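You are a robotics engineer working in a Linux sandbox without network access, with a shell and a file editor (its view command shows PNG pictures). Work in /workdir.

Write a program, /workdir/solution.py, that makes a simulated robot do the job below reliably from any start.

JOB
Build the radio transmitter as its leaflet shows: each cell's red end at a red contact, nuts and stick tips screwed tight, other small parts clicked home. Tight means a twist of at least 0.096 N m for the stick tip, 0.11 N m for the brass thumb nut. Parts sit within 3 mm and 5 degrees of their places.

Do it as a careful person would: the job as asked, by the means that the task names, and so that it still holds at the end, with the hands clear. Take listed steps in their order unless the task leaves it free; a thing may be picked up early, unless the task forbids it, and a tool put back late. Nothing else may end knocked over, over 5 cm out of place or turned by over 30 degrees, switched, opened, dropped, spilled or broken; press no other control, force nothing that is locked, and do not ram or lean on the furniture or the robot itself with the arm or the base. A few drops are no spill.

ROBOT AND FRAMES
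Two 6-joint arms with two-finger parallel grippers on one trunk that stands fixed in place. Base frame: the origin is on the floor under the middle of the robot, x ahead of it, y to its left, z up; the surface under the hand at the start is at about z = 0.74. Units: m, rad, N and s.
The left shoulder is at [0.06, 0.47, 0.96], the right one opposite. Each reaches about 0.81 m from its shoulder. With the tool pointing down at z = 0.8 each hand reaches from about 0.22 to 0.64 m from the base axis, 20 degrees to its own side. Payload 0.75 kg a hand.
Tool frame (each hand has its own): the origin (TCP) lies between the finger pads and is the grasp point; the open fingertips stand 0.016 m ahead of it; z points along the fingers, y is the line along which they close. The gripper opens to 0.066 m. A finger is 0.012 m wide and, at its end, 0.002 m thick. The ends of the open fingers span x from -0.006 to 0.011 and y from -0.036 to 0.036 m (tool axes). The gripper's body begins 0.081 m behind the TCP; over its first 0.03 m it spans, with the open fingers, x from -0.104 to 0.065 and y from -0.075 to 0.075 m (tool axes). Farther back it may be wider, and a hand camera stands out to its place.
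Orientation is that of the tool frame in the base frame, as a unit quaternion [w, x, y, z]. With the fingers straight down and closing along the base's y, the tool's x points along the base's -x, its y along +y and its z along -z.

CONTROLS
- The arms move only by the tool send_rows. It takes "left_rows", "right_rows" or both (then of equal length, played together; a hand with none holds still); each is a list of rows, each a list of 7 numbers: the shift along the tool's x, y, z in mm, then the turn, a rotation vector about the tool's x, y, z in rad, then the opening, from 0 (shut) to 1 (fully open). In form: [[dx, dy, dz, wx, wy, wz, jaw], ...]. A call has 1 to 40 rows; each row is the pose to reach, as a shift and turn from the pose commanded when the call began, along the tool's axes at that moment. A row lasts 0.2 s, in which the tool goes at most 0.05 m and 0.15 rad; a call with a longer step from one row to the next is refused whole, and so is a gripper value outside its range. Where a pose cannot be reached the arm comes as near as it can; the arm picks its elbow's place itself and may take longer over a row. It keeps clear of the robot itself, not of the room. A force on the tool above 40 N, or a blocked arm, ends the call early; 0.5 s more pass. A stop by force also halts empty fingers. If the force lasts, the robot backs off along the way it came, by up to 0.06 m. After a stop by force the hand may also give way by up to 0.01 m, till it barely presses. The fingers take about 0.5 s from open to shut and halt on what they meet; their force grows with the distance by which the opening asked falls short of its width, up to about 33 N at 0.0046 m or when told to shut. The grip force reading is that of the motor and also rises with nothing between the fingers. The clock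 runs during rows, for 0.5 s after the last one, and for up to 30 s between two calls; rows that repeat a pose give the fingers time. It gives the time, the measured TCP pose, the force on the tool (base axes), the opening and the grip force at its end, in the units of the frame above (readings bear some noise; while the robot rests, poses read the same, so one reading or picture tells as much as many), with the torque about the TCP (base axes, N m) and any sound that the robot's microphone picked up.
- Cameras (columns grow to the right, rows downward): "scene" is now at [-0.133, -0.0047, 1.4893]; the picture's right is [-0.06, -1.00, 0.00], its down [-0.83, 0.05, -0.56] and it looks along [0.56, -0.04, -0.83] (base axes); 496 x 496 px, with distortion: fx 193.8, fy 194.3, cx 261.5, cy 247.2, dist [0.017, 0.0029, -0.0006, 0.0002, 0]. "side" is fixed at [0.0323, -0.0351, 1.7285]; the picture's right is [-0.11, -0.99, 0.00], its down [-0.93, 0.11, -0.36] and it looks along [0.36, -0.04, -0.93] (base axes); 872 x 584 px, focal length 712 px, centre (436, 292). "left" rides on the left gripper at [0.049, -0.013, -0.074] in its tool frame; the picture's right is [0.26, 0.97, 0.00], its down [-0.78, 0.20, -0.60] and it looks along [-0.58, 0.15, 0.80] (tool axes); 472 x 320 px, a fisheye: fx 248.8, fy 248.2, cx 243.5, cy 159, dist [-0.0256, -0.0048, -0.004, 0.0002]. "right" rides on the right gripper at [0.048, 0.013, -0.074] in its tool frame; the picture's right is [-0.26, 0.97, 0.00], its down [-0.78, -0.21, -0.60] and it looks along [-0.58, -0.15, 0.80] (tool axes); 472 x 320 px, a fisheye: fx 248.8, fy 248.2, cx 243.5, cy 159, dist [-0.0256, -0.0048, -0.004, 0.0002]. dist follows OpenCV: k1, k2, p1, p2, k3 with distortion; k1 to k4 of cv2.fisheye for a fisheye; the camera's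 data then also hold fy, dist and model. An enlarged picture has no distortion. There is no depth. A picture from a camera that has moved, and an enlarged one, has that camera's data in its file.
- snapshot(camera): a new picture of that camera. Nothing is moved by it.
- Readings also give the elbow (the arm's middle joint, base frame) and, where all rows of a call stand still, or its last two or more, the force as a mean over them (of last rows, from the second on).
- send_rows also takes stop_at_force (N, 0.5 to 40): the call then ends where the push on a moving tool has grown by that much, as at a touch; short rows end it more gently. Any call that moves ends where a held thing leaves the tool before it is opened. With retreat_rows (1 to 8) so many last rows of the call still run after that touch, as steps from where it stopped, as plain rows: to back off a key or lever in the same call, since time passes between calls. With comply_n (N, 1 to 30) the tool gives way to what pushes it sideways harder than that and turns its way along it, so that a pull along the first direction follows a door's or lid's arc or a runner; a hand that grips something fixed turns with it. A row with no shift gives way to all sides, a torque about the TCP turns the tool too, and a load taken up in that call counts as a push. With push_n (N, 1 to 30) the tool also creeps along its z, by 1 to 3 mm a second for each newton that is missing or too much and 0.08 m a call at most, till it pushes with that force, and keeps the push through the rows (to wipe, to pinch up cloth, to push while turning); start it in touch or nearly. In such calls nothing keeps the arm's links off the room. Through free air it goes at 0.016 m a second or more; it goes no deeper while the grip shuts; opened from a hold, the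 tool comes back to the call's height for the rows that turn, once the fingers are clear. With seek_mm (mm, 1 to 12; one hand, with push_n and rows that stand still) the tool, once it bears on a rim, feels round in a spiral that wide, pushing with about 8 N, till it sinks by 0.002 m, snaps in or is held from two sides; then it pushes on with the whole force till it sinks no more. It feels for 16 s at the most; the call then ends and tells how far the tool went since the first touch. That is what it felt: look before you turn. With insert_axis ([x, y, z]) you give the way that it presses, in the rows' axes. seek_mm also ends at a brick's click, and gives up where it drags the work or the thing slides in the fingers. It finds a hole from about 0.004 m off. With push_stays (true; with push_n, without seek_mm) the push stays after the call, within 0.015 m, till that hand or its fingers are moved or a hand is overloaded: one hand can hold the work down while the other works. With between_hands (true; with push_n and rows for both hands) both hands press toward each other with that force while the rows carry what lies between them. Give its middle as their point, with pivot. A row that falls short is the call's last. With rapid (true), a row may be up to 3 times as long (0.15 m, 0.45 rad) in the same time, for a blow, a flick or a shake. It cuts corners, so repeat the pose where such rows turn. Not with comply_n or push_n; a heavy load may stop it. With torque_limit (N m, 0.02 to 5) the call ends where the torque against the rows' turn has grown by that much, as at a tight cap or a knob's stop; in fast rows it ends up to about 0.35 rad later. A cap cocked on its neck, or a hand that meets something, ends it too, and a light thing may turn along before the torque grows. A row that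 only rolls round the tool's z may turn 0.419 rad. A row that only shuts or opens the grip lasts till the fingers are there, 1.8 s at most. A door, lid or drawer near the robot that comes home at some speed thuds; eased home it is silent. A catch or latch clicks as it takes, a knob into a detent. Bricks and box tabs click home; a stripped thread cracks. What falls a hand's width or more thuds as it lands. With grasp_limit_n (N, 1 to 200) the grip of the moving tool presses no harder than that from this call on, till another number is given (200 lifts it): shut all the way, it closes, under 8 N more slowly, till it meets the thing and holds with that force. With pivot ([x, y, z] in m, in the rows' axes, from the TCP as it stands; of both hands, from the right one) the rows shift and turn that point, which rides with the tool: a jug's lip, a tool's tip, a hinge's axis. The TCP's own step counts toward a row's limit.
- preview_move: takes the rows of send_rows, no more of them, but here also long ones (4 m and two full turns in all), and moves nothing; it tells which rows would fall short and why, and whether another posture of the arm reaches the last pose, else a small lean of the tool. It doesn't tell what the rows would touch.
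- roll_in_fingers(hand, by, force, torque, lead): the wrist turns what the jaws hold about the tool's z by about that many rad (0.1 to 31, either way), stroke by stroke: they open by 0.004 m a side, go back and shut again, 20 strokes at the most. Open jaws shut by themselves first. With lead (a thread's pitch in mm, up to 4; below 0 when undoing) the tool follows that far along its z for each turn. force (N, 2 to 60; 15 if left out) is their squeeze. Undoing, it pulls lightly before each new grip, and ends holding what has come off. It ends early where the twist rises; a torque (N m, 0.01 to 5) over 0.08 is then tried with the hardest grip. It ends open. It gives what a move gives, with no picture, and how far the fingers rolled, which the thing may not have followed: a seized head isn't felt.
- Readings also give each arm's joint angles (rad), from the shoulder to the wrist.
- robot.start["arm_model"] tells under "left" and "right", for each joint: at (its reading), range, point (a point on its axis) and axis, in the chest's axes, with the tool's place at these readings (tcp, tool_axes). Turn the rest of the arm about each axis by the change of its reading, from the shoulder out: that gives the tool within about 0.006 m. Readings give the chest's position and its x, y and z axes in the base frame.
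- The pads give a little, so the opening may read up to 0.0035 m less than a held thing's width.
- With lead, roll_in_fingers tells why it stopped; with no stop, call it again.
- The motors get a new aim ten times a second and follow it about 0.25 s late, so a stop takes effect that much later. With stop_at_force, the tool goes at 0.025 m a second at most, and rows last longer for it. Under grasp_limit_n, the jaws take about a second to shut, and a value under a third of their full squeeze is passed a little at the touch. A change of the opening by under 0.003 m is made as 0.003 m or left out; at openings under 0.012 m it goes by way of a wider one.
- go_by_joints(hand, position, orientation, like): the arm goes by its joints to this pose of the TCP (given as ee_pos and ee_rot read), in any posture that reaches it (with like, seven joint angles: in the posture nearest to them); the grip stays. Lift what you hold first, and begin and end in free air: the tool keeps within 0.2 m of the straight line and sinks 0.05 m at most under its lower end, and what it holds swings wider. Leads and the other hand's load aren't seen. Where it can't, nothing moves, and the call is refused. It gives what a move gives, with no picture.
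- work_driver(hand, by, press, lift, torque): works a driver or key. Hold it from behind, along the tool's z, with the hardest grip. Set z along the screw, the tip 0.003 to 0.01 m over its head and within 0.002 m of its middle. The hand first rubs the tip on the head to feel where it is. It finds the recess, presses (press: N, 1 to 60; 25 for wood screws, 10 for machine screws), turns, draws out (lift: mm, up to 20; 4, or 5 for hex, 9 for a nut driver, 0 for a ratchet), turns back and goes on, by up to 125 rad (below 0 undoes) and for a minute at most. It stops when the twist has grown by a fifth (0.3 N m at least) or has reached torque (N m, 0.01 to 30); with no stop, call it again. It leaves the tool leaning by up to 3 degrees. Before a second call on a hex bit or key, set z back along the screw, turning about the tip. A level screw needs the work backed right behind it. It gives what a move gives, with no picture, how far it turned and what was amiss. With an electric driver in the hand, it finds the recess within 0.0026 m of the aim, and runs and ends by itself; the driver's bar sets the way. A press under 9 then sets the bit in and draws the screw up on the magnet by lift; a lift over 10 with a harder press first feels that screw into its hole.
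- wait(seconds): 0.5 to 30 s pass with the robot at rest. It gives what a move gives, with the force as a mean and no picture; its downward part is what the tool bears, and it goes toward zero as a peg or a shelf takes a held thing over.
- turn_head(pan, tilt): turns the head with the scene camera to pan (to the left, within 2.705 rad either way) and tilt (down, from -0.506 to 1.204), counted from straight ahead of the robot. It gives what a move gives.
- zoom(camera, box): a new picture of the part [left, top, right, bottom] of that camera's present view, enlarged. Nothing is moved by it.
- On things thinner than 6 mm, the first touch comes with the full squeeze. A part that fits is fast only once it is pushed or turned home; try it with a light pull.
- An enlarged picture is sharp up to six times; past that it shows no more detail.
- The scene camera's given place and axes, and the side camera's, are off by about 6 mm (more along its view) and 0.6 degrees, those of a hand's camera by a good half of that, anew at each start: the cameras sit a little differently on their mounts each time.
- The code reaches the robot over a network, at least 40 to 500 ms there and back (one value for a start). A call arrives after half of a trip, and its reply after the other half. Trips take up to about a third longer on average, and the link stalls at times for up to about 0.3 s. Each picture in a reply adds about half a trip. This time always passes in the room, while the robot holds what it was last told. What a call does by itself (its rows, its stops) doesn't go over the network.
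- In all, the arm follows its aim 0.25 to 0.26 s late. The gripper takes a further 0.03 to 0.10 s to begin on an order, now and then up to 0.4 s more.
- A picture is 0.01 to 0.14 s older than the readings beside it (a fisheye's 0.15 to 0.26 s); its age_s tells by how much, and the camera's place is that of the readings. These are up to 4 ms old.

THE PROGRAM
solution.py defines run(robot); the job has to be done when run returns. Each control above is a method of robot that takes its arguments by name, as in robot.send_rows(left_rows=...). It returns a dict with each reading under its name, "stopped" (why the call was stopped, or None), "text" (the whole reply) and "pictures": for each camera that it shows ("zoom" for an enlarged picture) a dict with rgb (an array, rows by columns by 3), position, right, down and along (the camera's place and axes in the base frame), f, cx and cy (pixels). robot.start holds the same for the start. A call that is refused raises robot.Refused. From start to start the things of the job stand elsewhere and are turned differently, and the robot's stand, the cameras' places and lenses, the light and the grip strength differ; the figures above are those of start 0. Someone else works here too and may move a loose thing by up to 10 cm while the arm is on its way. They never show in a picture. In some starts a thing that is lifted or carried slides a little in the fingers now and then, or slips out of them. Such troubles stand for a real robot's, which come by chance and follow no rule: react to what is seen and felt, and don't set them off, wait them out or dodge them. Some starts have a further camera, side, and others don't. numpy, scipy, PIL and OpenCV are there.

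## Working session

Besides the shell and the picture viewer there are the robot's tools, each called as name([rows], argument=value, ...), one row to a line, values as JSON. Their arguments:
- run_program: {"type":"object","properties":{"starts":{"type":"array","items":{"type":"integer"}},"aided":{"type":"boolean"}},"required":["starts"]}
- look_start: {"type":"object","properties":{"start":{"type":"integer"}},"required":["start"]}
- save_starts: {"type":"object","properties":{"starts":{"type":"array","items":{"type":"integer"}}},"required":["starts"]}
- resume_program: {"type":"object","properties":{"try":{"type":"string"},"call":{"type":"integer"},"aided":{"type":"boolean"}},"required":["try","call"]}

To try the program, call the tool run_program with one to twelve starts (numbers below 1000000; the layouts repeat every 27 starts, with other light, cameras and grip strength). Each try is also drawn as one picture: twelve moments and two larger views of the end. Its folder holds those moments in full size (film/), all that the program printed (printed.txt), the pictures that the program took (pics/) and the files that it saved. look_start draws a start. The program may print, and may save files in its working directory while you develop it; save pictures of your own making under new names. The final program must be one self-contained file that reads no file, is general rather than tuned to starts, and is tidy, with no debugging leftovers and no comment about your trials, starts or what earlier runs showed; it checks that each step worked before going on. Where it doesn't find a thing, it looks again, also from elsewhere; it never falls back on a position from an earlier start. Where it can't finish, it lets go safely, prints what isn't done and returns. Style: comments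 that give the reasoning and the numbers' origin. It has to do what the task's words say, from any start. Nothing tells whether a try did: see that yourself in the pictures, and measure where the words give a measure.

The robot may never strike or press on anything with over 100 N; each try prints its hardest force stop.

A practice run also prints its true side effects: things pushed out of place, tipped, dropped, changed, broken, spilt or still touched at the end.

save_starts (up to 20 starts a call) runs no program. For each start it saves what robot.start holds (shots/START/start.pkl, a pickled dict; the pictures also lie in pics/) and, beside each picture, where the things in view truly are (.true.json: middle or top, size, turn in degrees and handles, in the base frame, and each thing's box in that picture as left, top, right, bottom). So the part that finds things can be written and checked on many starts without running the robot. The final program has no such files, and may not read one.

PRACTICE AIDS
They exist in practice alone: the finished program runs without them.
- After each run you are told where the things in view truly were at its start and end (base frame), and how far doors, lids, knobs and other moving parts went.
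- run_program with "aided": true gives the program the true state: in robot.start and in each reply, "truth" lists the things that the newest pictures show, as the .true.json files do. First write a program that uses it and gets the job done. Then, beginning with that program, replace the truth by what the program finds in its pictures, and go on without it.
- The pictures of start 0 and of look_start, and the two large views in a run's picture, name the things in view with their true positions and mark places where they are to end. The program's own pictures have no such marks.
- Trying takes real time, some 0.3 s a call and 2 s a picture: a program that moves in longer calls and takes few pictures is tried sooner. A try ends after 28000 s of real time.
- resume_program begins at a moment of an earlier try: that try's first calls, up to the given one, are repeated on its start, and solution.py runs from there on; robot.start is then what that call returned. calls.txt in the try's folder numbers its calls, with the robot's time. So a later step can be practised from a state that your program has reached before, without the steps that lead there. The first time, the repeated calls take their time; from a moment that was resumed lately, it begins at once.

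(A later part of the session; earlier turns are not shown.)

```bash
cd /workdir; wc -l src/*.py; grep -n "" runs/043_start133/trace.txt | wc -l; grep -n -i "tip" runs/043_start133/trace.txt | head -60; cat runs/043_start133/printed.txt | tail -20
```

```text
    16 src/00_head.py
   182 src/10_geometry.py
   129 src/15_kit.py
   285 src/20_vision.py
   261 src/25_finding.py
    68 src/30_kinematics.py
   325 src/40_hand.py
   303 src/50_planning.py
   294 src/60_bench.py
   378 src/70_skills.py
   221 src/80_job.py
  2462 total
960
700:1744 == state stick tip 1611s
702:1751 measure stick tip 2 1.86 0.93 [-164.41 -195.39    9.5 ] [-0.01  0.    1.  ]
704:1758 last look stick tip 0.73 77 0.77 [ 0.3  -0.27 -0.02] [-0.5  -0.1  -0.11]
707:1767 in hand stick tip 0.84 0.90 76 [-0.09  0.08 -0.01 -0.12  0.51  0.01]
709:1772 in hand stick tip 0.75 0.72 75 [-0.    0.05  0.05 -0.13  0.06 -0.  ]
710:1774 in hand stick tip 0.79 0.74 73 [-0.05  0.02  0.   -0.11 -0.17  0.01]
723:1799 examined stick tip 0.72 218 [ 0.11  0.12  2.04 -1.1   0.47  0.  ]
725:1805 last look stick tip 0.78 114 0.91 [ 0.2  -0.13  0.07] [-1.12 -0.45 -0.08]
822:1976 examined stick tip 0.81 223 [-0.09 -0.38  0.05 -1.02 -0.2   0.  ]
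824:1983 == state stick tip 1800s
826:1990 measure stick tip 2 1.73 0.65 [-209.12 -154.55   -1.4 ] [-0.08  1.   -0.01]
830:2000 !! TROUBLE Trouble there is no way to take the stick tip @ carry:129 < fit_one:199 < attempt:16
832:2008 == state stick tip 1819s
834:2016 measure stick tip 2 1.64 0.47 [-205.75 -183.78   -0.72] [-0.01  1.   -0.01]
837:2016 !! TROUBLE Trouble there is no way to take the stick tip @ carry:129 < fit_one:199 < attempt:16
839:2024 == state stick tip 1830s
841:2031 measure stick tip 2 1.77 0.67 [-205.9  -183.64   -1.61] [-0.01  1.   -0.02]
844:2031 !! TROUBLE Trouble there is no way to take the stick tip @ carry:129 < fit_one:199 < attempt:16
846:2040 == state stick tip 1841s
848:2051 measure stick tip 2 1.75 0.64 [-205.65 -183.85   -1.09] [-0.02  1.   -0.01]
851:2051 !! TROUBLE Trouble there is no way to take the stick tip @ carry:129 < fit_one:199 < attempt:16
853:2060 == state stick tip 1855s
855:2068 measure stick tip 2 1.87 0.82 [-205.73 -183.51   -1.31] [-0.    1.   -0.01]
858:2068 !! TROUBLE Trouble there is no way to take the stick tip @ carry:129 < fit_one:199 < attempt:16
860:2076 == state stick tip 1866s
862:2083 measure stick tip 2 1.87 0.80 [-206.15 -183.67   -1.68] [-0.01  1.   -0.01]
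866:2092 !! TROUBLE Trouble there is no way to take the stick tip @ carry:129 < fit_one:199 < attempt:16
868:2100 == state stick tip 1881s
870:2107 measure stick tip 2 1.72 0.59 [-205.74 -214.61   -1.3 ] [-0.02  1.   -0.01]
873:2107 !! TROUBLE Trouble there is no way to take the stick tip @ carry:129 < fit_one:199 < attempt:16
875:2116 == state stick tip 1893s
877:2125 measure stick tip 2 1.49 0.39 [-205.83 -214.47   -1.  ] [-0.01  1.   -0.01]
880:2125 !! TROUBLE Trouble there is no way to take the stick tip @ carry:129 < fit_one:199 < attempt:16
882:2133 == state stick tip 1905s
884:2141 measure stick tip 2 1.66 0.59 [-205.41 -214.46   -0.68] [-0.02  1.   -0.01]
887:2141 !! TROUBLE Trouble there is no way to take the stick tip @ carry:129 < fit_one:199 < attempt:16
889:2149 == state stick tip 1919s
891:2157 measure stick tip 2 1.79 0.84 [-205.8  -214.47   -1.05] [-0.    1.   -0.01]
894:2157 !! TROUBLE Trouble there is no way to take the stick tip @ carry:129 < fit_one:199 < attempt:16
896:2165 == state stick tip 1933s
898:2173 measure stick tip 2 1.67 0.63 [-205.67 -214.5    -0.86] [-0.01  1.   -0.01]
902:2181 !! TROUBLE Trouble there is no way to take the stick tip @ carry:129 < fit_one:199 < attempt:16
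904:2189 == state stick tip 1949s
906:2196 measure stick tip 2 1.63 0.50 [-205.87 -245.14   -1.28] [-0.03  1.   -0.01]
910:2205 !! TROUBLE Trouble there is no way to take the stick tip @ carry:129 < fit_one:199 < attempt:16
912:2214 == state stick tip 1965s
914:2220 measure stick tip 2 1.56 0.53 [-205.88 -220.64   -0.81] [-0.    1.   -0.01]
918:2229 !! TROUBLE Trouble there is no way to take the stick tip @ carry:129 < fit_one:199 < attempt:16
920:2237 == state stick tip 1981s
922:2244 measure stick tip 2 1.71 0.70 [-206.05 -250.84   -1.52] [-0.    1.   -0.03]
925:2244 !! TROUBLE Trouble there is no way to take the stick tip @ carry:129 < fit_one:199 < attempt:16
927:2252 == state stick tip 1992s
929:2259 measure stick tip 2 1.75 0.68 [-205.87 -250.63   -1.  ] [ 0.    1.   -0.01]
932:2259 !! TROUBLE Trouble there is no way to take the stick tip @ carry:129 < fit_one:199 < attempt:16
934:2268 == state stick tip 2004s
936:2275 measure stick tip 2 1.71 0.69 [-205.76 -250.66   -0.83] [-0.01  1.   -0.02]
939:2275 !! TROUBLE Trouble there is no way to take the stick tip @ carry:129 < fit_one:199 < attempt:16
941:2284 == state stick tip 2016s
943:2293 measure stick tip 2 1.59 0.49 [-205.91 -250.74   -1.09] [-0.01  1.   -0.01]
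946:2293 !! TROUBLE Trouble there is no way to take the stick tip @ carry:129 < fit_one:199 < attempt:16
[('stick tip', 1), ('aerial', 1)] there is no way to take the stick tip
calls 2330 real 2049 s
```

```bash
cd /workdir; cat src/80_job.py
```

```text
# ----------------------------------------------------------------------------------------------
# The job.
# ----------------------------------------------------------------------------------------------

class Job(Fitter):
    def __init__(self, robot):
        super().__init__(robot)
        self.shaken, self.trouble = False, None     # whether the last step ended in trouble, and the last one met

    def attempt(self, step, *arguments):
        """Do a step, from a safe state; False if it met trouble."""
        try:
            if self.shaken:
                self.recover()
            self.shaken = False
            step(*arguments)
        except (Trouble, ValueError) as trouble:        # a fit to a hopeless picture ends in the latter
            trace.fault(trouble)
            self.shaken, self.trouble = True, trouble
        return not self.shaken

    def recover(self):
        """Leave what is held in its seat or where it came from, and take the hands clear."""
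        for hand in self.hands:
            hand.call('wait', seconds=0.5)
        hold = self.hold
        if hold and hold.hand.width > 2 and self.lodged(Part(hold.kind, hold.T)) is None:
            # Should the way back fail as well, the part is set down wherever it is then.
            tool, hold.origin = hold.origin, None
            if tool is None:
                corners = apply(hold.hand.T, hold.corners)
                tool = shifted(hold.hand.T, -(corners[:, 2] - self.terrain().under(corners)).min() * EZ)
            self.travel(hold.hand, shifted(tool, 30 * EZ), hold.corners)
            self.put(tool)
        elif hold and hold.hand.width > 2:
            self.let_go()
        self.hold = None
        for hand in self.hands:
            if hand.opening < hand.width - 1:
                hand.relax()
                hand.set_jaws(hand.width + 8, 3)
        self.park()

    def prepare(self):
        frame = self.find_board()
        for hand in self.hands:
            hand.model = Calibration(hand.side, inv(frame) @ pose(SHOULDERS[hand.side]))
        self.overview()
        case = self.case
        for hand in self.hands:
            self.calibrate(hand)
        self.overview()
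        if self.case is not case:
            raise Trouble('the case has moved while the arms were measured on it')

    def secure(self):
        """Move inwards what lies along the board's front edge, where the first jolt could roll it off the table."""
        self.overview()
        for part in sorted(self.loose, key=lambda part: part.kind.radius):
            if not part.kind.symmetry and abs(part.T[1, 2]) > 0.8 and abs(part.middle[0] - BOARD_X[0]) < 7:
                self.move_aside(part)

    def bring_in_reach(self):
        """If a seat or a part behind the case is hard to reach, draw the case nearer, by less than 5 cm."""
        if not self.of_kind(COVER):
            self.search(COVER)
        now = case_price(self.hands, self.case, self.loose)
        if now > 1.5:
            places = [pose(about_z(bearing * DEG) @ EX * distance, about_z(turn * DEG))
                      for distance in (25, 38) for bearing in (150, 180) for turn in (0, 7)]
            prices = [case_price(self.hands, place, self.loose) + 0.02 * np.linalg.norm(place[:3, 3]) for place in places]
            trace('case places', now, np.round(prices, 1))
            if min(prices) < now:
                self.slide_case(places[np.argmin(prices)])

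    # ---- choosing ----

    def free_seats(self, kind):
        return [seat for seat in kind.seats
                if not any(part.kind is kind and np.linalg.norm(part.T[:3, 3] - seat[:3, 3]) < 10 for part in self.fitted)]

    def lodged(self, part):
        """The free seat in which a loose part stands, past its rim; None if it stands in none."""
        for seat in self.free_seats(part.kind):
            off = gap(nearest_twin(self.case @ seat, part.T, part.kind.symmetry), part.T)
            if np.hypot(*off[:2]) < 3.5 and -4 < off[2] < part.kind.entry - 0.5 and np.linalg.norm(off[3:]) < 10 * DEG:
                return seat
        return None

    def in_the_way(self, part, seat, plan):
        """The loose parts that lie on that seat, keep the hand from it, or would be hard to take once this part is in it."""
        home, found = self.case @ seat, []
        seated = [(part.kind.mesh, home)]
        for other in self.loose:
            if other is not part and np.linalg.norm(other.middle - home[:3, 3]) < 140 + part.kind.radius:
                now, then = (hardship(self.hands, self.terrain(other, extra=extra), other.kind, other.T) for extra in ((), seated))
                if (then > np.clip(now + 0.5, 1, 2.5) or terrain_of(seated).under(apply(other.T, skin(other.kind.pieces, 5)), -2).max() > 0
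                        or plan.least > 5 and Plan(self.hands, self.terrain(part, other), part.kind, home).least < plan.least - 2):
                    found.append(other)
        return found

    def choose(self, kind):
        """The part of this kind and the seat that are the least trouble, the plan, and what is in the way."""
        options = []
        for part, seat in itertools.product(self.of_kind(kind), self.free_seats(kind)):
            plan = Plan(self.hands, self.terrain(part), kind, self.case @ seat)
            others = self.in_the_way(part, seat, plan)
            options.append((plan.best_grip(part.T, self.terrain(part), self.rng)[0] + 3 * len(others), part, seat, plan, others))
        trace('options', [(round(float(o[0]), 1), o[1].middle.round().astype(int).tolist(), round(o[2][1, 3]), len(o[4])) for o in options])
        return min(options, key=lambda option: option[0])[1:]

    def nearer_hand(self, part):
        return min(self.hands, key=lambda hand: np.linalg.norm(part.middle - hand.model.base[:3, 3]))

    # ---- fitting ----

    def carry(self, part, plan):
        """Take a part one step along a plan; gives it where it is let go, the hand, and whether that is its seat."""
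        kind = part.kind
        price, hand = plan.best_grip(part.T, self.terrain(part), self.rng)[:2]
        hand = hand if np.isfinite(price) else self.nearer_hand(part)
        if kind is COVER:
            self.measure_case(hand)
        self.measure(part, hand)
        price, hand, part.T, G, width = plan.best_grip(part.T, self.terrain(part), self.rng)
        trace('grip', price, hand.side, (part.T @ G)[:3, 3], (part.T @ G)[:3, 2], width)
        if not np.isfinite(price):
            self.shove(part)
            raise Trouble(f'there is no way to take the {kind.name}')
        self.take(hand, part, G, width)
        hold = self.hold
        for _ in range(3):
            price, T, is_seat = plan.best_release(hold, centred(kind, G, width))
            trace('release', price, is_seat, T[:3, 3], T[:3, 2], (T @ hold.G)[:3, 2])
            if not np.isfinite(price):
                raise Trouble(f'the {kind.name} cannot be set down as it is held')
            corners = hold.corners
            self.travel(hand, shifted(T @ hold.G, (kind.entry + 16 if is_seat else 25) * EZ), corners)
            self.look_at_hold()
            if np.abs(hold.corners - corners).max() < 2:        # or else it has slid on the way
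                break
        if not is_seat:
            return self.put(T @ hold.G), hand, False
        self.seat(inv(self.case) @ T)
        return self.let_go(), hand, True

    def move_aside(self, part, extra=()):
        """Set a part down where there is room, also for these extra things, and where it has a good way to its seat."""
        plan = Plan(self.hands, self.terrain(part, extra=extra), part.kind, self.case @ self.free_seats(part.kind)[0])
        plan.bar_seat()
        self.carry(part, plan)

    def finish(self, part, hand, seat):
        """Bring a part that stands in its seat home and see that it is; False if it has to come out again."""
        kind = part.kind
        for looks in (1, 2, 3, 4):
            if not self.examine(part, hand, seat) and not part.fast:
                self.loose.remove(part)
                raise Trouble(f'the {kind.name} is not in its seat')
            # Of the 3 mm and 5 degrees that are allowed, about a third is kept for the cameras' error.
            distance, angle = mismatch(self.case @ seat, part.T, kind.symmetry)
            home, proud = distance < 2 and angle < 3.5 * DEG, part.T[2, 3] - seat[2, 3]
            # Heights are seen to 0.4 mm; a thread that seemed tight a whole turn above its seat is tried again.
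            if kind.twist and proud > 0.9 and looks < 3:
                part.fast = False
            if home and (part.fast or not (kind.clicks or kind.twist)):
                break
            if looks == 4:
                # What is all the way down after being pressed or turned so often is left as it is.
                if not (part.fast or (kind.clicks or kind.twist) and home and proud < 0.9):
                    return False
                print(f'Doubtful: the {kind.name} seems {distance:.1f} mm and {angle / DEG:.0f} degrees off,',
                      'though it is fast.' if part.fast else 'but was not felt to go home.')
            elif not part.fast:
                if self.lodged(part) is None:
                    return False
                if kind.twist or kind.clicks:
                    hand = self.screw(part, seat) if kind.twist else self.press(part, seat)
        self.loose.remove(part)
        self.fitted.append(Part(kind, nearest_twin(seat, inv(self.case) @ part.T, kind.symmetry)))
        return True

    def fit_one(self, kind):
        """Bring a loose part of this kind home, or else move aside one that is in its way."""
        if all(self.lodged(part) is None for part in self.of_kind(kind)):
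            self.overview()
        trace.mark(kind.name)
        if not self.of_kind(kind):
            self.search(kind)
        for part in self.of_kind(kind):
            seat = self.lodged(part)
            if seat is not None and self.finish(part, self.nearer_hand(part), seat):
                return
        part, seat, plan, others = self.choose(kind)
        if others:
            self.move_aside(others[0], [(kind.mesh, self.case @ seat)])
            return
        for _ in range(5):
            part, hand, seated = self.carry(part, plan)
            if seated and self.finish(part, hand, seat):
                return

    def build(self):
        if not any(self.attempt(self.prepare) for _ in range(3)):
            return
        for step in (self.secure, self.bring_in_reach):
            any(self.attempt(step) for _ in range(3))
        for kind in LEAFLET:
            for _ in range(8 + 6 * len(kind.seats)):
                if self.missing(kind):
                    self.attempt(self.fit_one, kind)
            if self.missing(kind):      # the later steps rest on this one
                return


def run(robot):
    job = Job(robot)
    job.build()
    any(job.attempt(job.park) for _ in range(3))
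    undone = [f'{job.missing(kind)} x {kind.name}' for kind in LEAFLET if job.missing(kind)]
    print(f'Not done: {", ".join(undone)}. The last trouble: {job.trouble}.' if undone else 'The transmitter is built.')
```

```bash
cd /workdir; cat src/50_planning.py
```

```text
# ----------------------------------------------------------------------------------------------
# Planning: every way to hold a part has a price at every place, infinite where the hand can't be.
# A price of 1 is about the risk of setting a part down and taking it up once more.
# ----------------------------------------------------------------------------------------------

MAX_REACH = 598.0       # of the wrist from the shoulder; the arm is straight, and wild, at 606
NOTCH = 7.5 * DEG       # a stroke of screwing is planned and sent in steps of this size


def skin(pieces, spacing, low=-np.inf, high=np.inf):
    """Points about spacing apart on the sides of some pieces, between two heights."""
    points = []
    for piece in pieces:
        for share in np.linspace(0, 1, int(np.ptp([piece.low[0, 2], piece.high[0, 2]]) / spacing) + 2):
            section = piece.low + share * (piece.high - piece.low)
            for a, b in zip(section, np.roll(section, -1, 0)):
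                points.append(np.linspace(a, b, int(np.linalg.norm(b - a) / spacing) + 1, endpoint=False))
    points = np.vstack(points)
    return points[(points[:, 2] >= low) & (points[:, 2] <= high)]


# The gripper's rail, motor housing, camera and wrist in the tool frame, as seen and as described.
BODY = skin([block(0, 0, 50, 150, -111, -81, 'black'), block(-64, 0, 80, 70, -140, -81, 'black'),
             block(45, 0, 40, 56, -111, -62, 'black'), block(0, 0, 90, 90, -245, -140, 'black')], 17)


@functools.cache
def hand_shape(opening):
    """Points on the hand in three groups, each with its margins: (sideways, above, price if it is less)."""
    fingers = finger_pieces(opening)
    return ((BODY, ((8, 4, np.inf), (16, 9, 0.3))),
            (skin(fingers, 8, high=-8), ((2, 2, np.inf), (4, 3, 0.4), (8, 5, 0.2))),
            (skin(fingers, 3, low=-8), ((1, 0.4, np.inf), (2, 1.5, 0.4), (4, 2.5, 0.25), (8, 0.4, 0.1))))


class Terrain:
    """The height of some things [(mesh, pose)] over every square mm of the table."""

    SKY = View(np.zeros((1120, 680, 3), np.uint8), 1e5, 340, 560, pose(1e5 * EZ, np.diag([1.0, -1, -1])))

    def __init__(self, things):
        nearness = Drawing(self.SKY, things).nearness.astype(float)
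        self.widened = {0: np.where(nearness > 0, 1e5 - 1 / np.maximum(nearness, 1e-9), TABLE).astype(np.float32)}

    @staticmethod
    def cells(points):
        return (np.clip((560.5 - points[..., 1]).astype(np.int32), 0, 1119),
                np.clip((340.5 + points[..., 0]).astype(np.int32), 0, 679))

    def under(self, points, margin=0):
        """The greatest height within margin mm of each point; the least for a margin below 0."""
        if margin not in self.widened:
            disc = cv2.getStructuringElement(cv2.MORPH_ELLIPSE, (2 * abs(margin) + 1,) * 2)
            self.widened[margin] = (cv2.dilate if margin > 0 else cv2.erode)(self.widened[0], disc)
        return self.widened[margin][self.cells(points)]

    def crowding(self, tools, shape):
        """The price of each tool pose for how near it brings a shape (as of hand_shape) to anything."""
        price = np.zeros(len(tools))
        for points, margins in shape:
            alive = np.flatnonzero(np.isfinite(price))
            for some in np.array_split(alive, len(alive) // 1000 + 1):
                T = tools[some].astype(np.float32)
                world = points.astype(np.float32) @ T[:, :3, :3].transpose(0, 2, 1) + T[:, None, :3, 3]
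                for sideways, above, fine in margins:
                    price[some] += np.where((world[..., 2] - self.under(world, sideways)).min(1) < above, fine, 0)
        return price


def terrain_of(things):
    return remembered_terrain(tuple((mesh, T.tobytes()) for mesh, T in things))


@functools.lru_cache(6)
def remembered_terrain(things):
    return Terrain([(mesh, np.frombuffer(T).reshape(4, 4)) for mesh, T in things])


def awkwardness(hand, tools):
    """The price of each tool pose for the arm: stretched, folded, or with the wrist near a limit or straight."""
    own = inv(hand.model.base) @ tools
    q, wrist = inverse(own) - hand.model.x[:6], wrist_of(own)
    reach = np.linalg.norm(wrist, axis=-1)
    able = ((reach < MAX_REACH) & (np.hypot(wrist[..., 0], wrist[..., 1]) > 210) & (np.abs(q[..., 3]) < 2)
            & (q[..., 4] > 0.3) & (q[..., 4] < 2.1) & (np.abs(q[..., 5]) < 2.85) & clear_of_trunk(q))
    return np.where(able, ramp(reach, 550, 590) ** 2 + ramp(reach, 590, MAX_REACH) + 0.6 * ramp(q[..., 4], 0.65, 0.3)
                    + 0.3 * ramp(np.abs(q[..., 5]), 2.4, 2.85), np.inf)


def twins(kind, round_count):
    """The turns about its own z that leave a part looking the same."""
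    count = kind.symmetry or round_count
    return pose(R=about_z(np.arange(count) * 2 * np.pi / count))


@dataclass
class Grips:
    """Poses G of the tool in a part's frame, each with the width between the pads and a price."""
    G: np.ndarray
    width: np.ndarray
    price: np.ndarray


@functools.cache
def grips_of(kind):
    """Each pinch from every side, both ways round, deep or with the very tips, if the hand clears the part itself."""
    found = []
    for point, axis, width, price in kind.pinches:
        first, slants = -EZ, np.arange(-60, 61, 5) if kind is COVER else np.arange(0, 181, 5 if kind.symmetry else 7.5)
        if axis is EZ:      # end to end, which serves only to get a lying part out of a tight place
            first, slants = -EY, np.arange(-90, 91, 7.5) if kind.symmetry else np.zeros(1)
        for slant, way, (depth, shallow) in itertools.product(slants * DEG, (1, -1), ((11, 0), (13.3, 0.25))):
            along = rot(slant * axis) @ first
            R = np.c_[np.cross(way * axis, along), way * axis, along]
            G = pose(point - R @ (PAD[0], 0, depth), R)
            if not kind.mesh.contains(apply(G, np.vstack([points for points, _ in hand_shape(width + 3)]))).any():
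                # A part that reaches up to the lens shows only against the dark fingers.
                to_lens = np.linalg.norm(kind.corners - apply(G, MOUNTS['left'][:3, 3] * (1, 0, 1)), axis=1).min()
                found.append((G, width, price + shallow + 0.5 * ramp(to_lens, 42, 30)))
    return Grips(*map(np.array, zip(*found)))


def slewed(tools, slew):
    """Tool poses turned about the upright through the pads."""
    R = about_z(slew) @ tools[..., :3, :3]
    return pose(tools[..., :3, 3] + (tools[..., :3, :3] - R) @ PAD, R)


def slewed_width(width, slew):
    """The room that a part needs between slewed fingers, which pass along about 24 mm of it."""
    return width / np.cos(slew) + 24 * abs(np.tan(slew))


def holding_prices(hands, terrain, poses, grips, slew=0.0):
    """The price for each hand of each grip on the part at each of the poses: an array hands x poses x grips.

    The hand comes straight down with the jaws 2.5 mm wider on each side, so the pads must be about upright.
    """
    upright = -poses[:, 2, :3] @ grips.G[:, :3, 2].T
    askew = np.abs(poses[:, 2, :3] @ grips.G[:, :3, 1].T)
    rows, columns = np.nonzero((upright > np.cos(56 * DEG)) & (askew < np.sin(50 * DEG)))
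    tools = slewed(poses[rows] @ grips.G[columns], slew)
    arm = np.array([awkwardness(hand, tools) if hand else np.zeros(len(tools)) for hand in hands])
    price = grips.price[columns] + 4 * askew[rows, columns] ** 2 + (np.arccos(upright[rows, columns].clip(0, 1)) / (55 * DEG)) ** 3
    for width in np.unique(grips.width):
        some = np.flatnonzero(np.isfinite(arm).any(0) & (grips.width[columns] == width))
        price[some] += terrain.crowding(tools[some], hand_shape(round(slewed_width(width, slew) + 5)))
    prices = np.full((len(hands), *upright.shape), np.inf, np.float32)
    prices[:, rows, columns] = arm + price
    return prices


def taking_prices(hands, terrain, kind, T):
    """Twins of a part's pose, a slew of the tool for each, and the holding prices for them.

    If no grip is easy, the jaws may come slewed and turn the part square as they shut. The pads'
    friction of 0.3 lets them do so from 15 degrees, and from 30 across a part's narrow side.
    """
    if not kind.symmetry:
        T = nearest_twin(T, pose(R=swing(EZ, T[:3, 2]) @ about_z(np.arctan2(T[1, 2], T[0, 2]))), 0)
    poses, grips = T @ twins(kind, 36), grips_of(kind)
    prices = {0: holding_prices(hands, terrain, poses, grips)}
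    if prices[0].min() > 1.2 and kind is not COVER and (kind.symmetry or abs(T[2, 2]) < 0.9):
        for slew, fine in ((15 * DEG, 0.6), (30 * DEG, np.where(grips.width < 0.95 * kind.radius, 1.2, np.inf))):
            prices |= {s: holding_prices(hands, terrain, poses, grips, s) + fine for s in (slew, -slew)}
    return np.tile(poses, (len(prices), 1, 1)), np.repeat(list(prices), len(poses)), np.concatenate(list(prices.values()), 1)


def free_spots(terrain, kind):
    """Places spread over the bare board that have room for the part, and a price for the lack of more."""
    spots = np.array([(x, y, 0.0) for x in range(-180, 80, 5) for y in range(-270, 280, 5)])
    room = cv2.distanceTransform((terrain.widened[0] < 0.5).astype(np.uint8), cv2.DIST_L2, 5)[terrain.cells(spots)]
    inset = np.minimum(spots[:, 0] - BOARD_X[0], BOARD_Y[1] - np.abs(spots[:, 1]))
    inset = 2 * (inset - min(0.6 * kind.radius + 10, 60))
    # Near the front and the middle both hands reach, from all sides.
    price = 0.6 * ramp(np.minimum(room - 0.9 * kind.radius, inset), 40, 0) + 0.001 * np.hypot(spots[:, 0] + 150, spots[:, 1] - 20)
    fits, chosen = (room > min(0.9 * kind.radius, 85)) & (inset > 0), []
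    for k in np.argsort(price):
        if fits[k] and len(chosen) < 12 and all(np.hypot(*(spots[k] - spots[j])[:2]) > 55 for j in chosen):
            chosen.append(k)
    return spots[chosen], price[chosen]


class Plan:
    """The cheapest way for a part to a seat, from any grip: at once, or by way of rests on the board."""

    def __init__(self, hands, terrain, kind, seat):
        self.hands, self.terrain, self.kind, self.grips = hands, terrain, kind, grips_of(kind)
        self.poses = seat @ twins(kind, 36)
        self.seats, self.rested = len(self.poses), False
        # Seating is the delicate step, so what is awkward there counts double.
        self.weight, self.remaining = np.full(self.seats, 2.0), np.zeros(self.seats)
        self.onward = 2 * holding_prices(hands, terrain, self.poses, self.grips).min(1)
        self.least = self.onward.min()

    def add_rests(self, aside=False):
        """Take in the ways to set the part down on the board, and find what remains to be paid from each."""
        kind, self.rested = self.kind, True
        spots, tightness = free_spots(self.terrain, kind)
        # A part that is let go a little aslant falls upright, which saves the wrist that much of a turn.
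        aslant = [(0, kind.rights), (0, -kind.rights)] if kind.rights else []
        if kind.symmetry == 2:
            aslant += [(b, a) for a, b in aslant]
        turns = Rotation.from_euler('xy', kind.rests + aslant, degrees=True).as_matrix()
        rests = pose([-turn @ kind.middle * (1, 1, 0) - EZ * (kind.corners @ turn[2]).min() for turn in turns], turns)
        yaws = pose(R=about_z(np.arange(0, 360, 30) * DEG))
        poses = pose(spots)[:, None, None, None] @ yaws[:, None] @ rests[:, None, None] @ twins(kind, 2)
        shape, poses = poses.shape[:4], poses.reshape(-1, 4, 4)
        prices = holding_prices(self.hands, self.terrain, poses, self.grips)
        blocked = self.terrain.crowding(poses, [(skin(kind.pieces, 8), [(4, -1.5, np.inf)])])
        for _ in range(3):
            onward = (prices + self.onward[:, None]).min((0, 2)).reshape(shape).min(3)
            # A part turns a little as it is let go, so a rest is the better for good neighbours.
            onward = np.mean([np.clip(np.roll(onward, k, 2), onward, onward + 2) for k in (-1, 0, 0, 1)], axis=0)
            if not kind.symmetry:
                standing = np.abs(turns[:, 2, 2]) > 0.999
                onward[:, standing] = onward[:, standing].min(2, keepdims=True)
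            onward[:, len(kind.rests):] = onward[:, :1] + 0.15
            remaining = np.repeat(1 + onward + tightness[:, None, None], shape[3]) + blocked
            by_rest = (prices + remaining[:, None]).min(1, initial=np.inf)
            self.onward = np.minimum(self.onward, by_rest)
        if aside:
            self.onward = by_rest
        self.poses, self.remaining = np.vstack([self.poses, poses]), np.r_[self.remaining, remaining]
        self.weight = np.r_[self.weight, np.ones(len(poses))]

    def bar_seat(self):
        """Leave only the ways that end in a rest: the part is to be moved aside, not fitted."""
        self.add_rests(aside=True)
        self.remaining[:self.seats], self.least = np.inf, np.inf

    def best_grip(self, T, terrain, rng):
        """For the part at T: the price of the whole way, the hand, the twin of T that is meant, the grip and its width."""
        poses, slews, taking = taking_prices(self.hands, terrain, self.kind, T)
        # A little chance among grips that are about as good keeps a failure from repeating itself.
        taking += 0.25 * rng.random((len(self.hands), 1, len(self.grips.G)))
        if not self.rested and (taking + self.onward[:, None]).min() > taking.min() + self.least + 1.2:
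            self.add_rests()
        total = taking + self.onward[:, None]
        side, twin, grip = np.unravel_index(total.argmin(), total.shape)
        G = inv(poses[twin]) @ slewed(poses[twin] @ self.grips.G[grip], slews[twin])
        return total.min(), self.hands[side], poses[twin], G, self.grips.width[grip]

    def best_release(self, hold, meant):
        """For the part as it is held: the price of the rest of the way, its next pose, and whether that is the seat."""
        # The margins are there to take up a grip that is a little off the one that was meant.
        off = np.linalg.norm(apply(inv(hold.G), self.kind.corners) - apply(inv(meant), self.kind.corners), axis=1).max()
        held = Grips(np.array([hold.G, meant]), np.full(2, hold.width), np.array([0, 0.1 * off ** 2 / (1 + self.kind.radius / 30)]))
        total = self.weight * holding_prices([hold.hand], self.terrain, self.poses, held)[0].min(1) + self.remaining
        if not self.rested and total.min() > self.least + 3:
            self.add_rests()
            return self.best_release(hold, meant)
        return total.min(), self.poses[total.argmin()], total.argmin() < self.seats


def widest_stroke(hand, terrain, kind, T, G, width):
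    """The longest run of twins of a round part's pose, clockwise from above, through which a grip can turn it."""
    poses = T @ twins(kind, 48)[::-1]
    price = awkwardness(hand, poses @ G) + terrain.crowding(poses @ G, hand_shape(round(width + 9)))
    fine = np.tile(price < min(price.min() + 0.7, 10), 2)
    lengths = [np.argmin(np.r_[fine[k:k + 44], False]) for k in range(48)]
    run = (np.argmax(lengths) + np.arange(max(lengths))) % 48
    return poses[run], price[run].mean() if len(run) else np.inf


def case_price(hands, case, loose):
    """How ill the empty case stands at a pose: the price of its worst seat, and of loose parts that it makes hard to take."""
    things, worst = [(BOARD, IDENTITY), (SURROUNDINGS, IDENTITY), (CASE, case)], 1
    bare = Terrain(things)
    hard = sum(max(hardship(hands, bare, part.kind, part.T) - 1, 0) for part in loose if np.linalg.norm(part.middle) < 160)
    cover = next(part for part in loose if part.kind is COVER)
    for kind in LEAFLET:
        for seat in kind.seats:
            prices = holding_prices(hands, Terrain(things), case @ seat @ twins(kind, 24), grips_of(kind))
            if kind is COVER:       # the board has no room to hand it across
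                prices = np.maximum(prices.min((1, 2)), taking_prices(hands, bare, COVER, cover.T)[2].min((1, 2)))
            worst = max(worst, prices.min())
            things.append((kind.mesh, case @ seat))
    return worst + hard


@functools.cache
def pokes():
    """Attitudes of the shut hand, slanted up to 55 degrees: the turn, the lowest point of its fingers, and a price."""
    bearing, slant, roll = np.mgrid[0:360:15, 0:56:5, 0:360:45].reshape(3, -1) * DEG
    turns, ends = about_z(bearing) @ about_y(np.pi - slant) @ about_z(roll), oblong(3.75, 0, 10.5, 4.4, 16)
    shares = np.exp(-2 * (turns[:, 2] @ ends.T))
    return turns, shares @ ends / shares.sum(1, keepdims=True), (slant / (40 * DEG)) ** 2 + 0.3 * np.abs(np.cos(roll))


def poke_prices(hands, terrain, spot):
    """The tool poses that put the shut fingers on a spot, and each one's price for each hand."""
    turns, points, price = pokes()
    tools = pose(spot - np.einsum('nij,nj->ni', turns, points), turns)
    prices = np.array([price + awkwardness(hand, tools) for hand in hands])
    some = np.flatnonzero(np.isfinite(prices).any(0))
    prices[:, some] += terrain.crowding(tools[some], hand_shape(0))
    return tools, prices


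def hardship(hands, terrain, kind, T):
    """How hard a part is to take, up to 7: the least price, lowered by every other grip that is nearly as good."""
    return -0.5 * np.log(np.exp(-taking_prices(hands, terrain, kind, T)[2].min(1) / 0.5).sum() + 1e-6)
```

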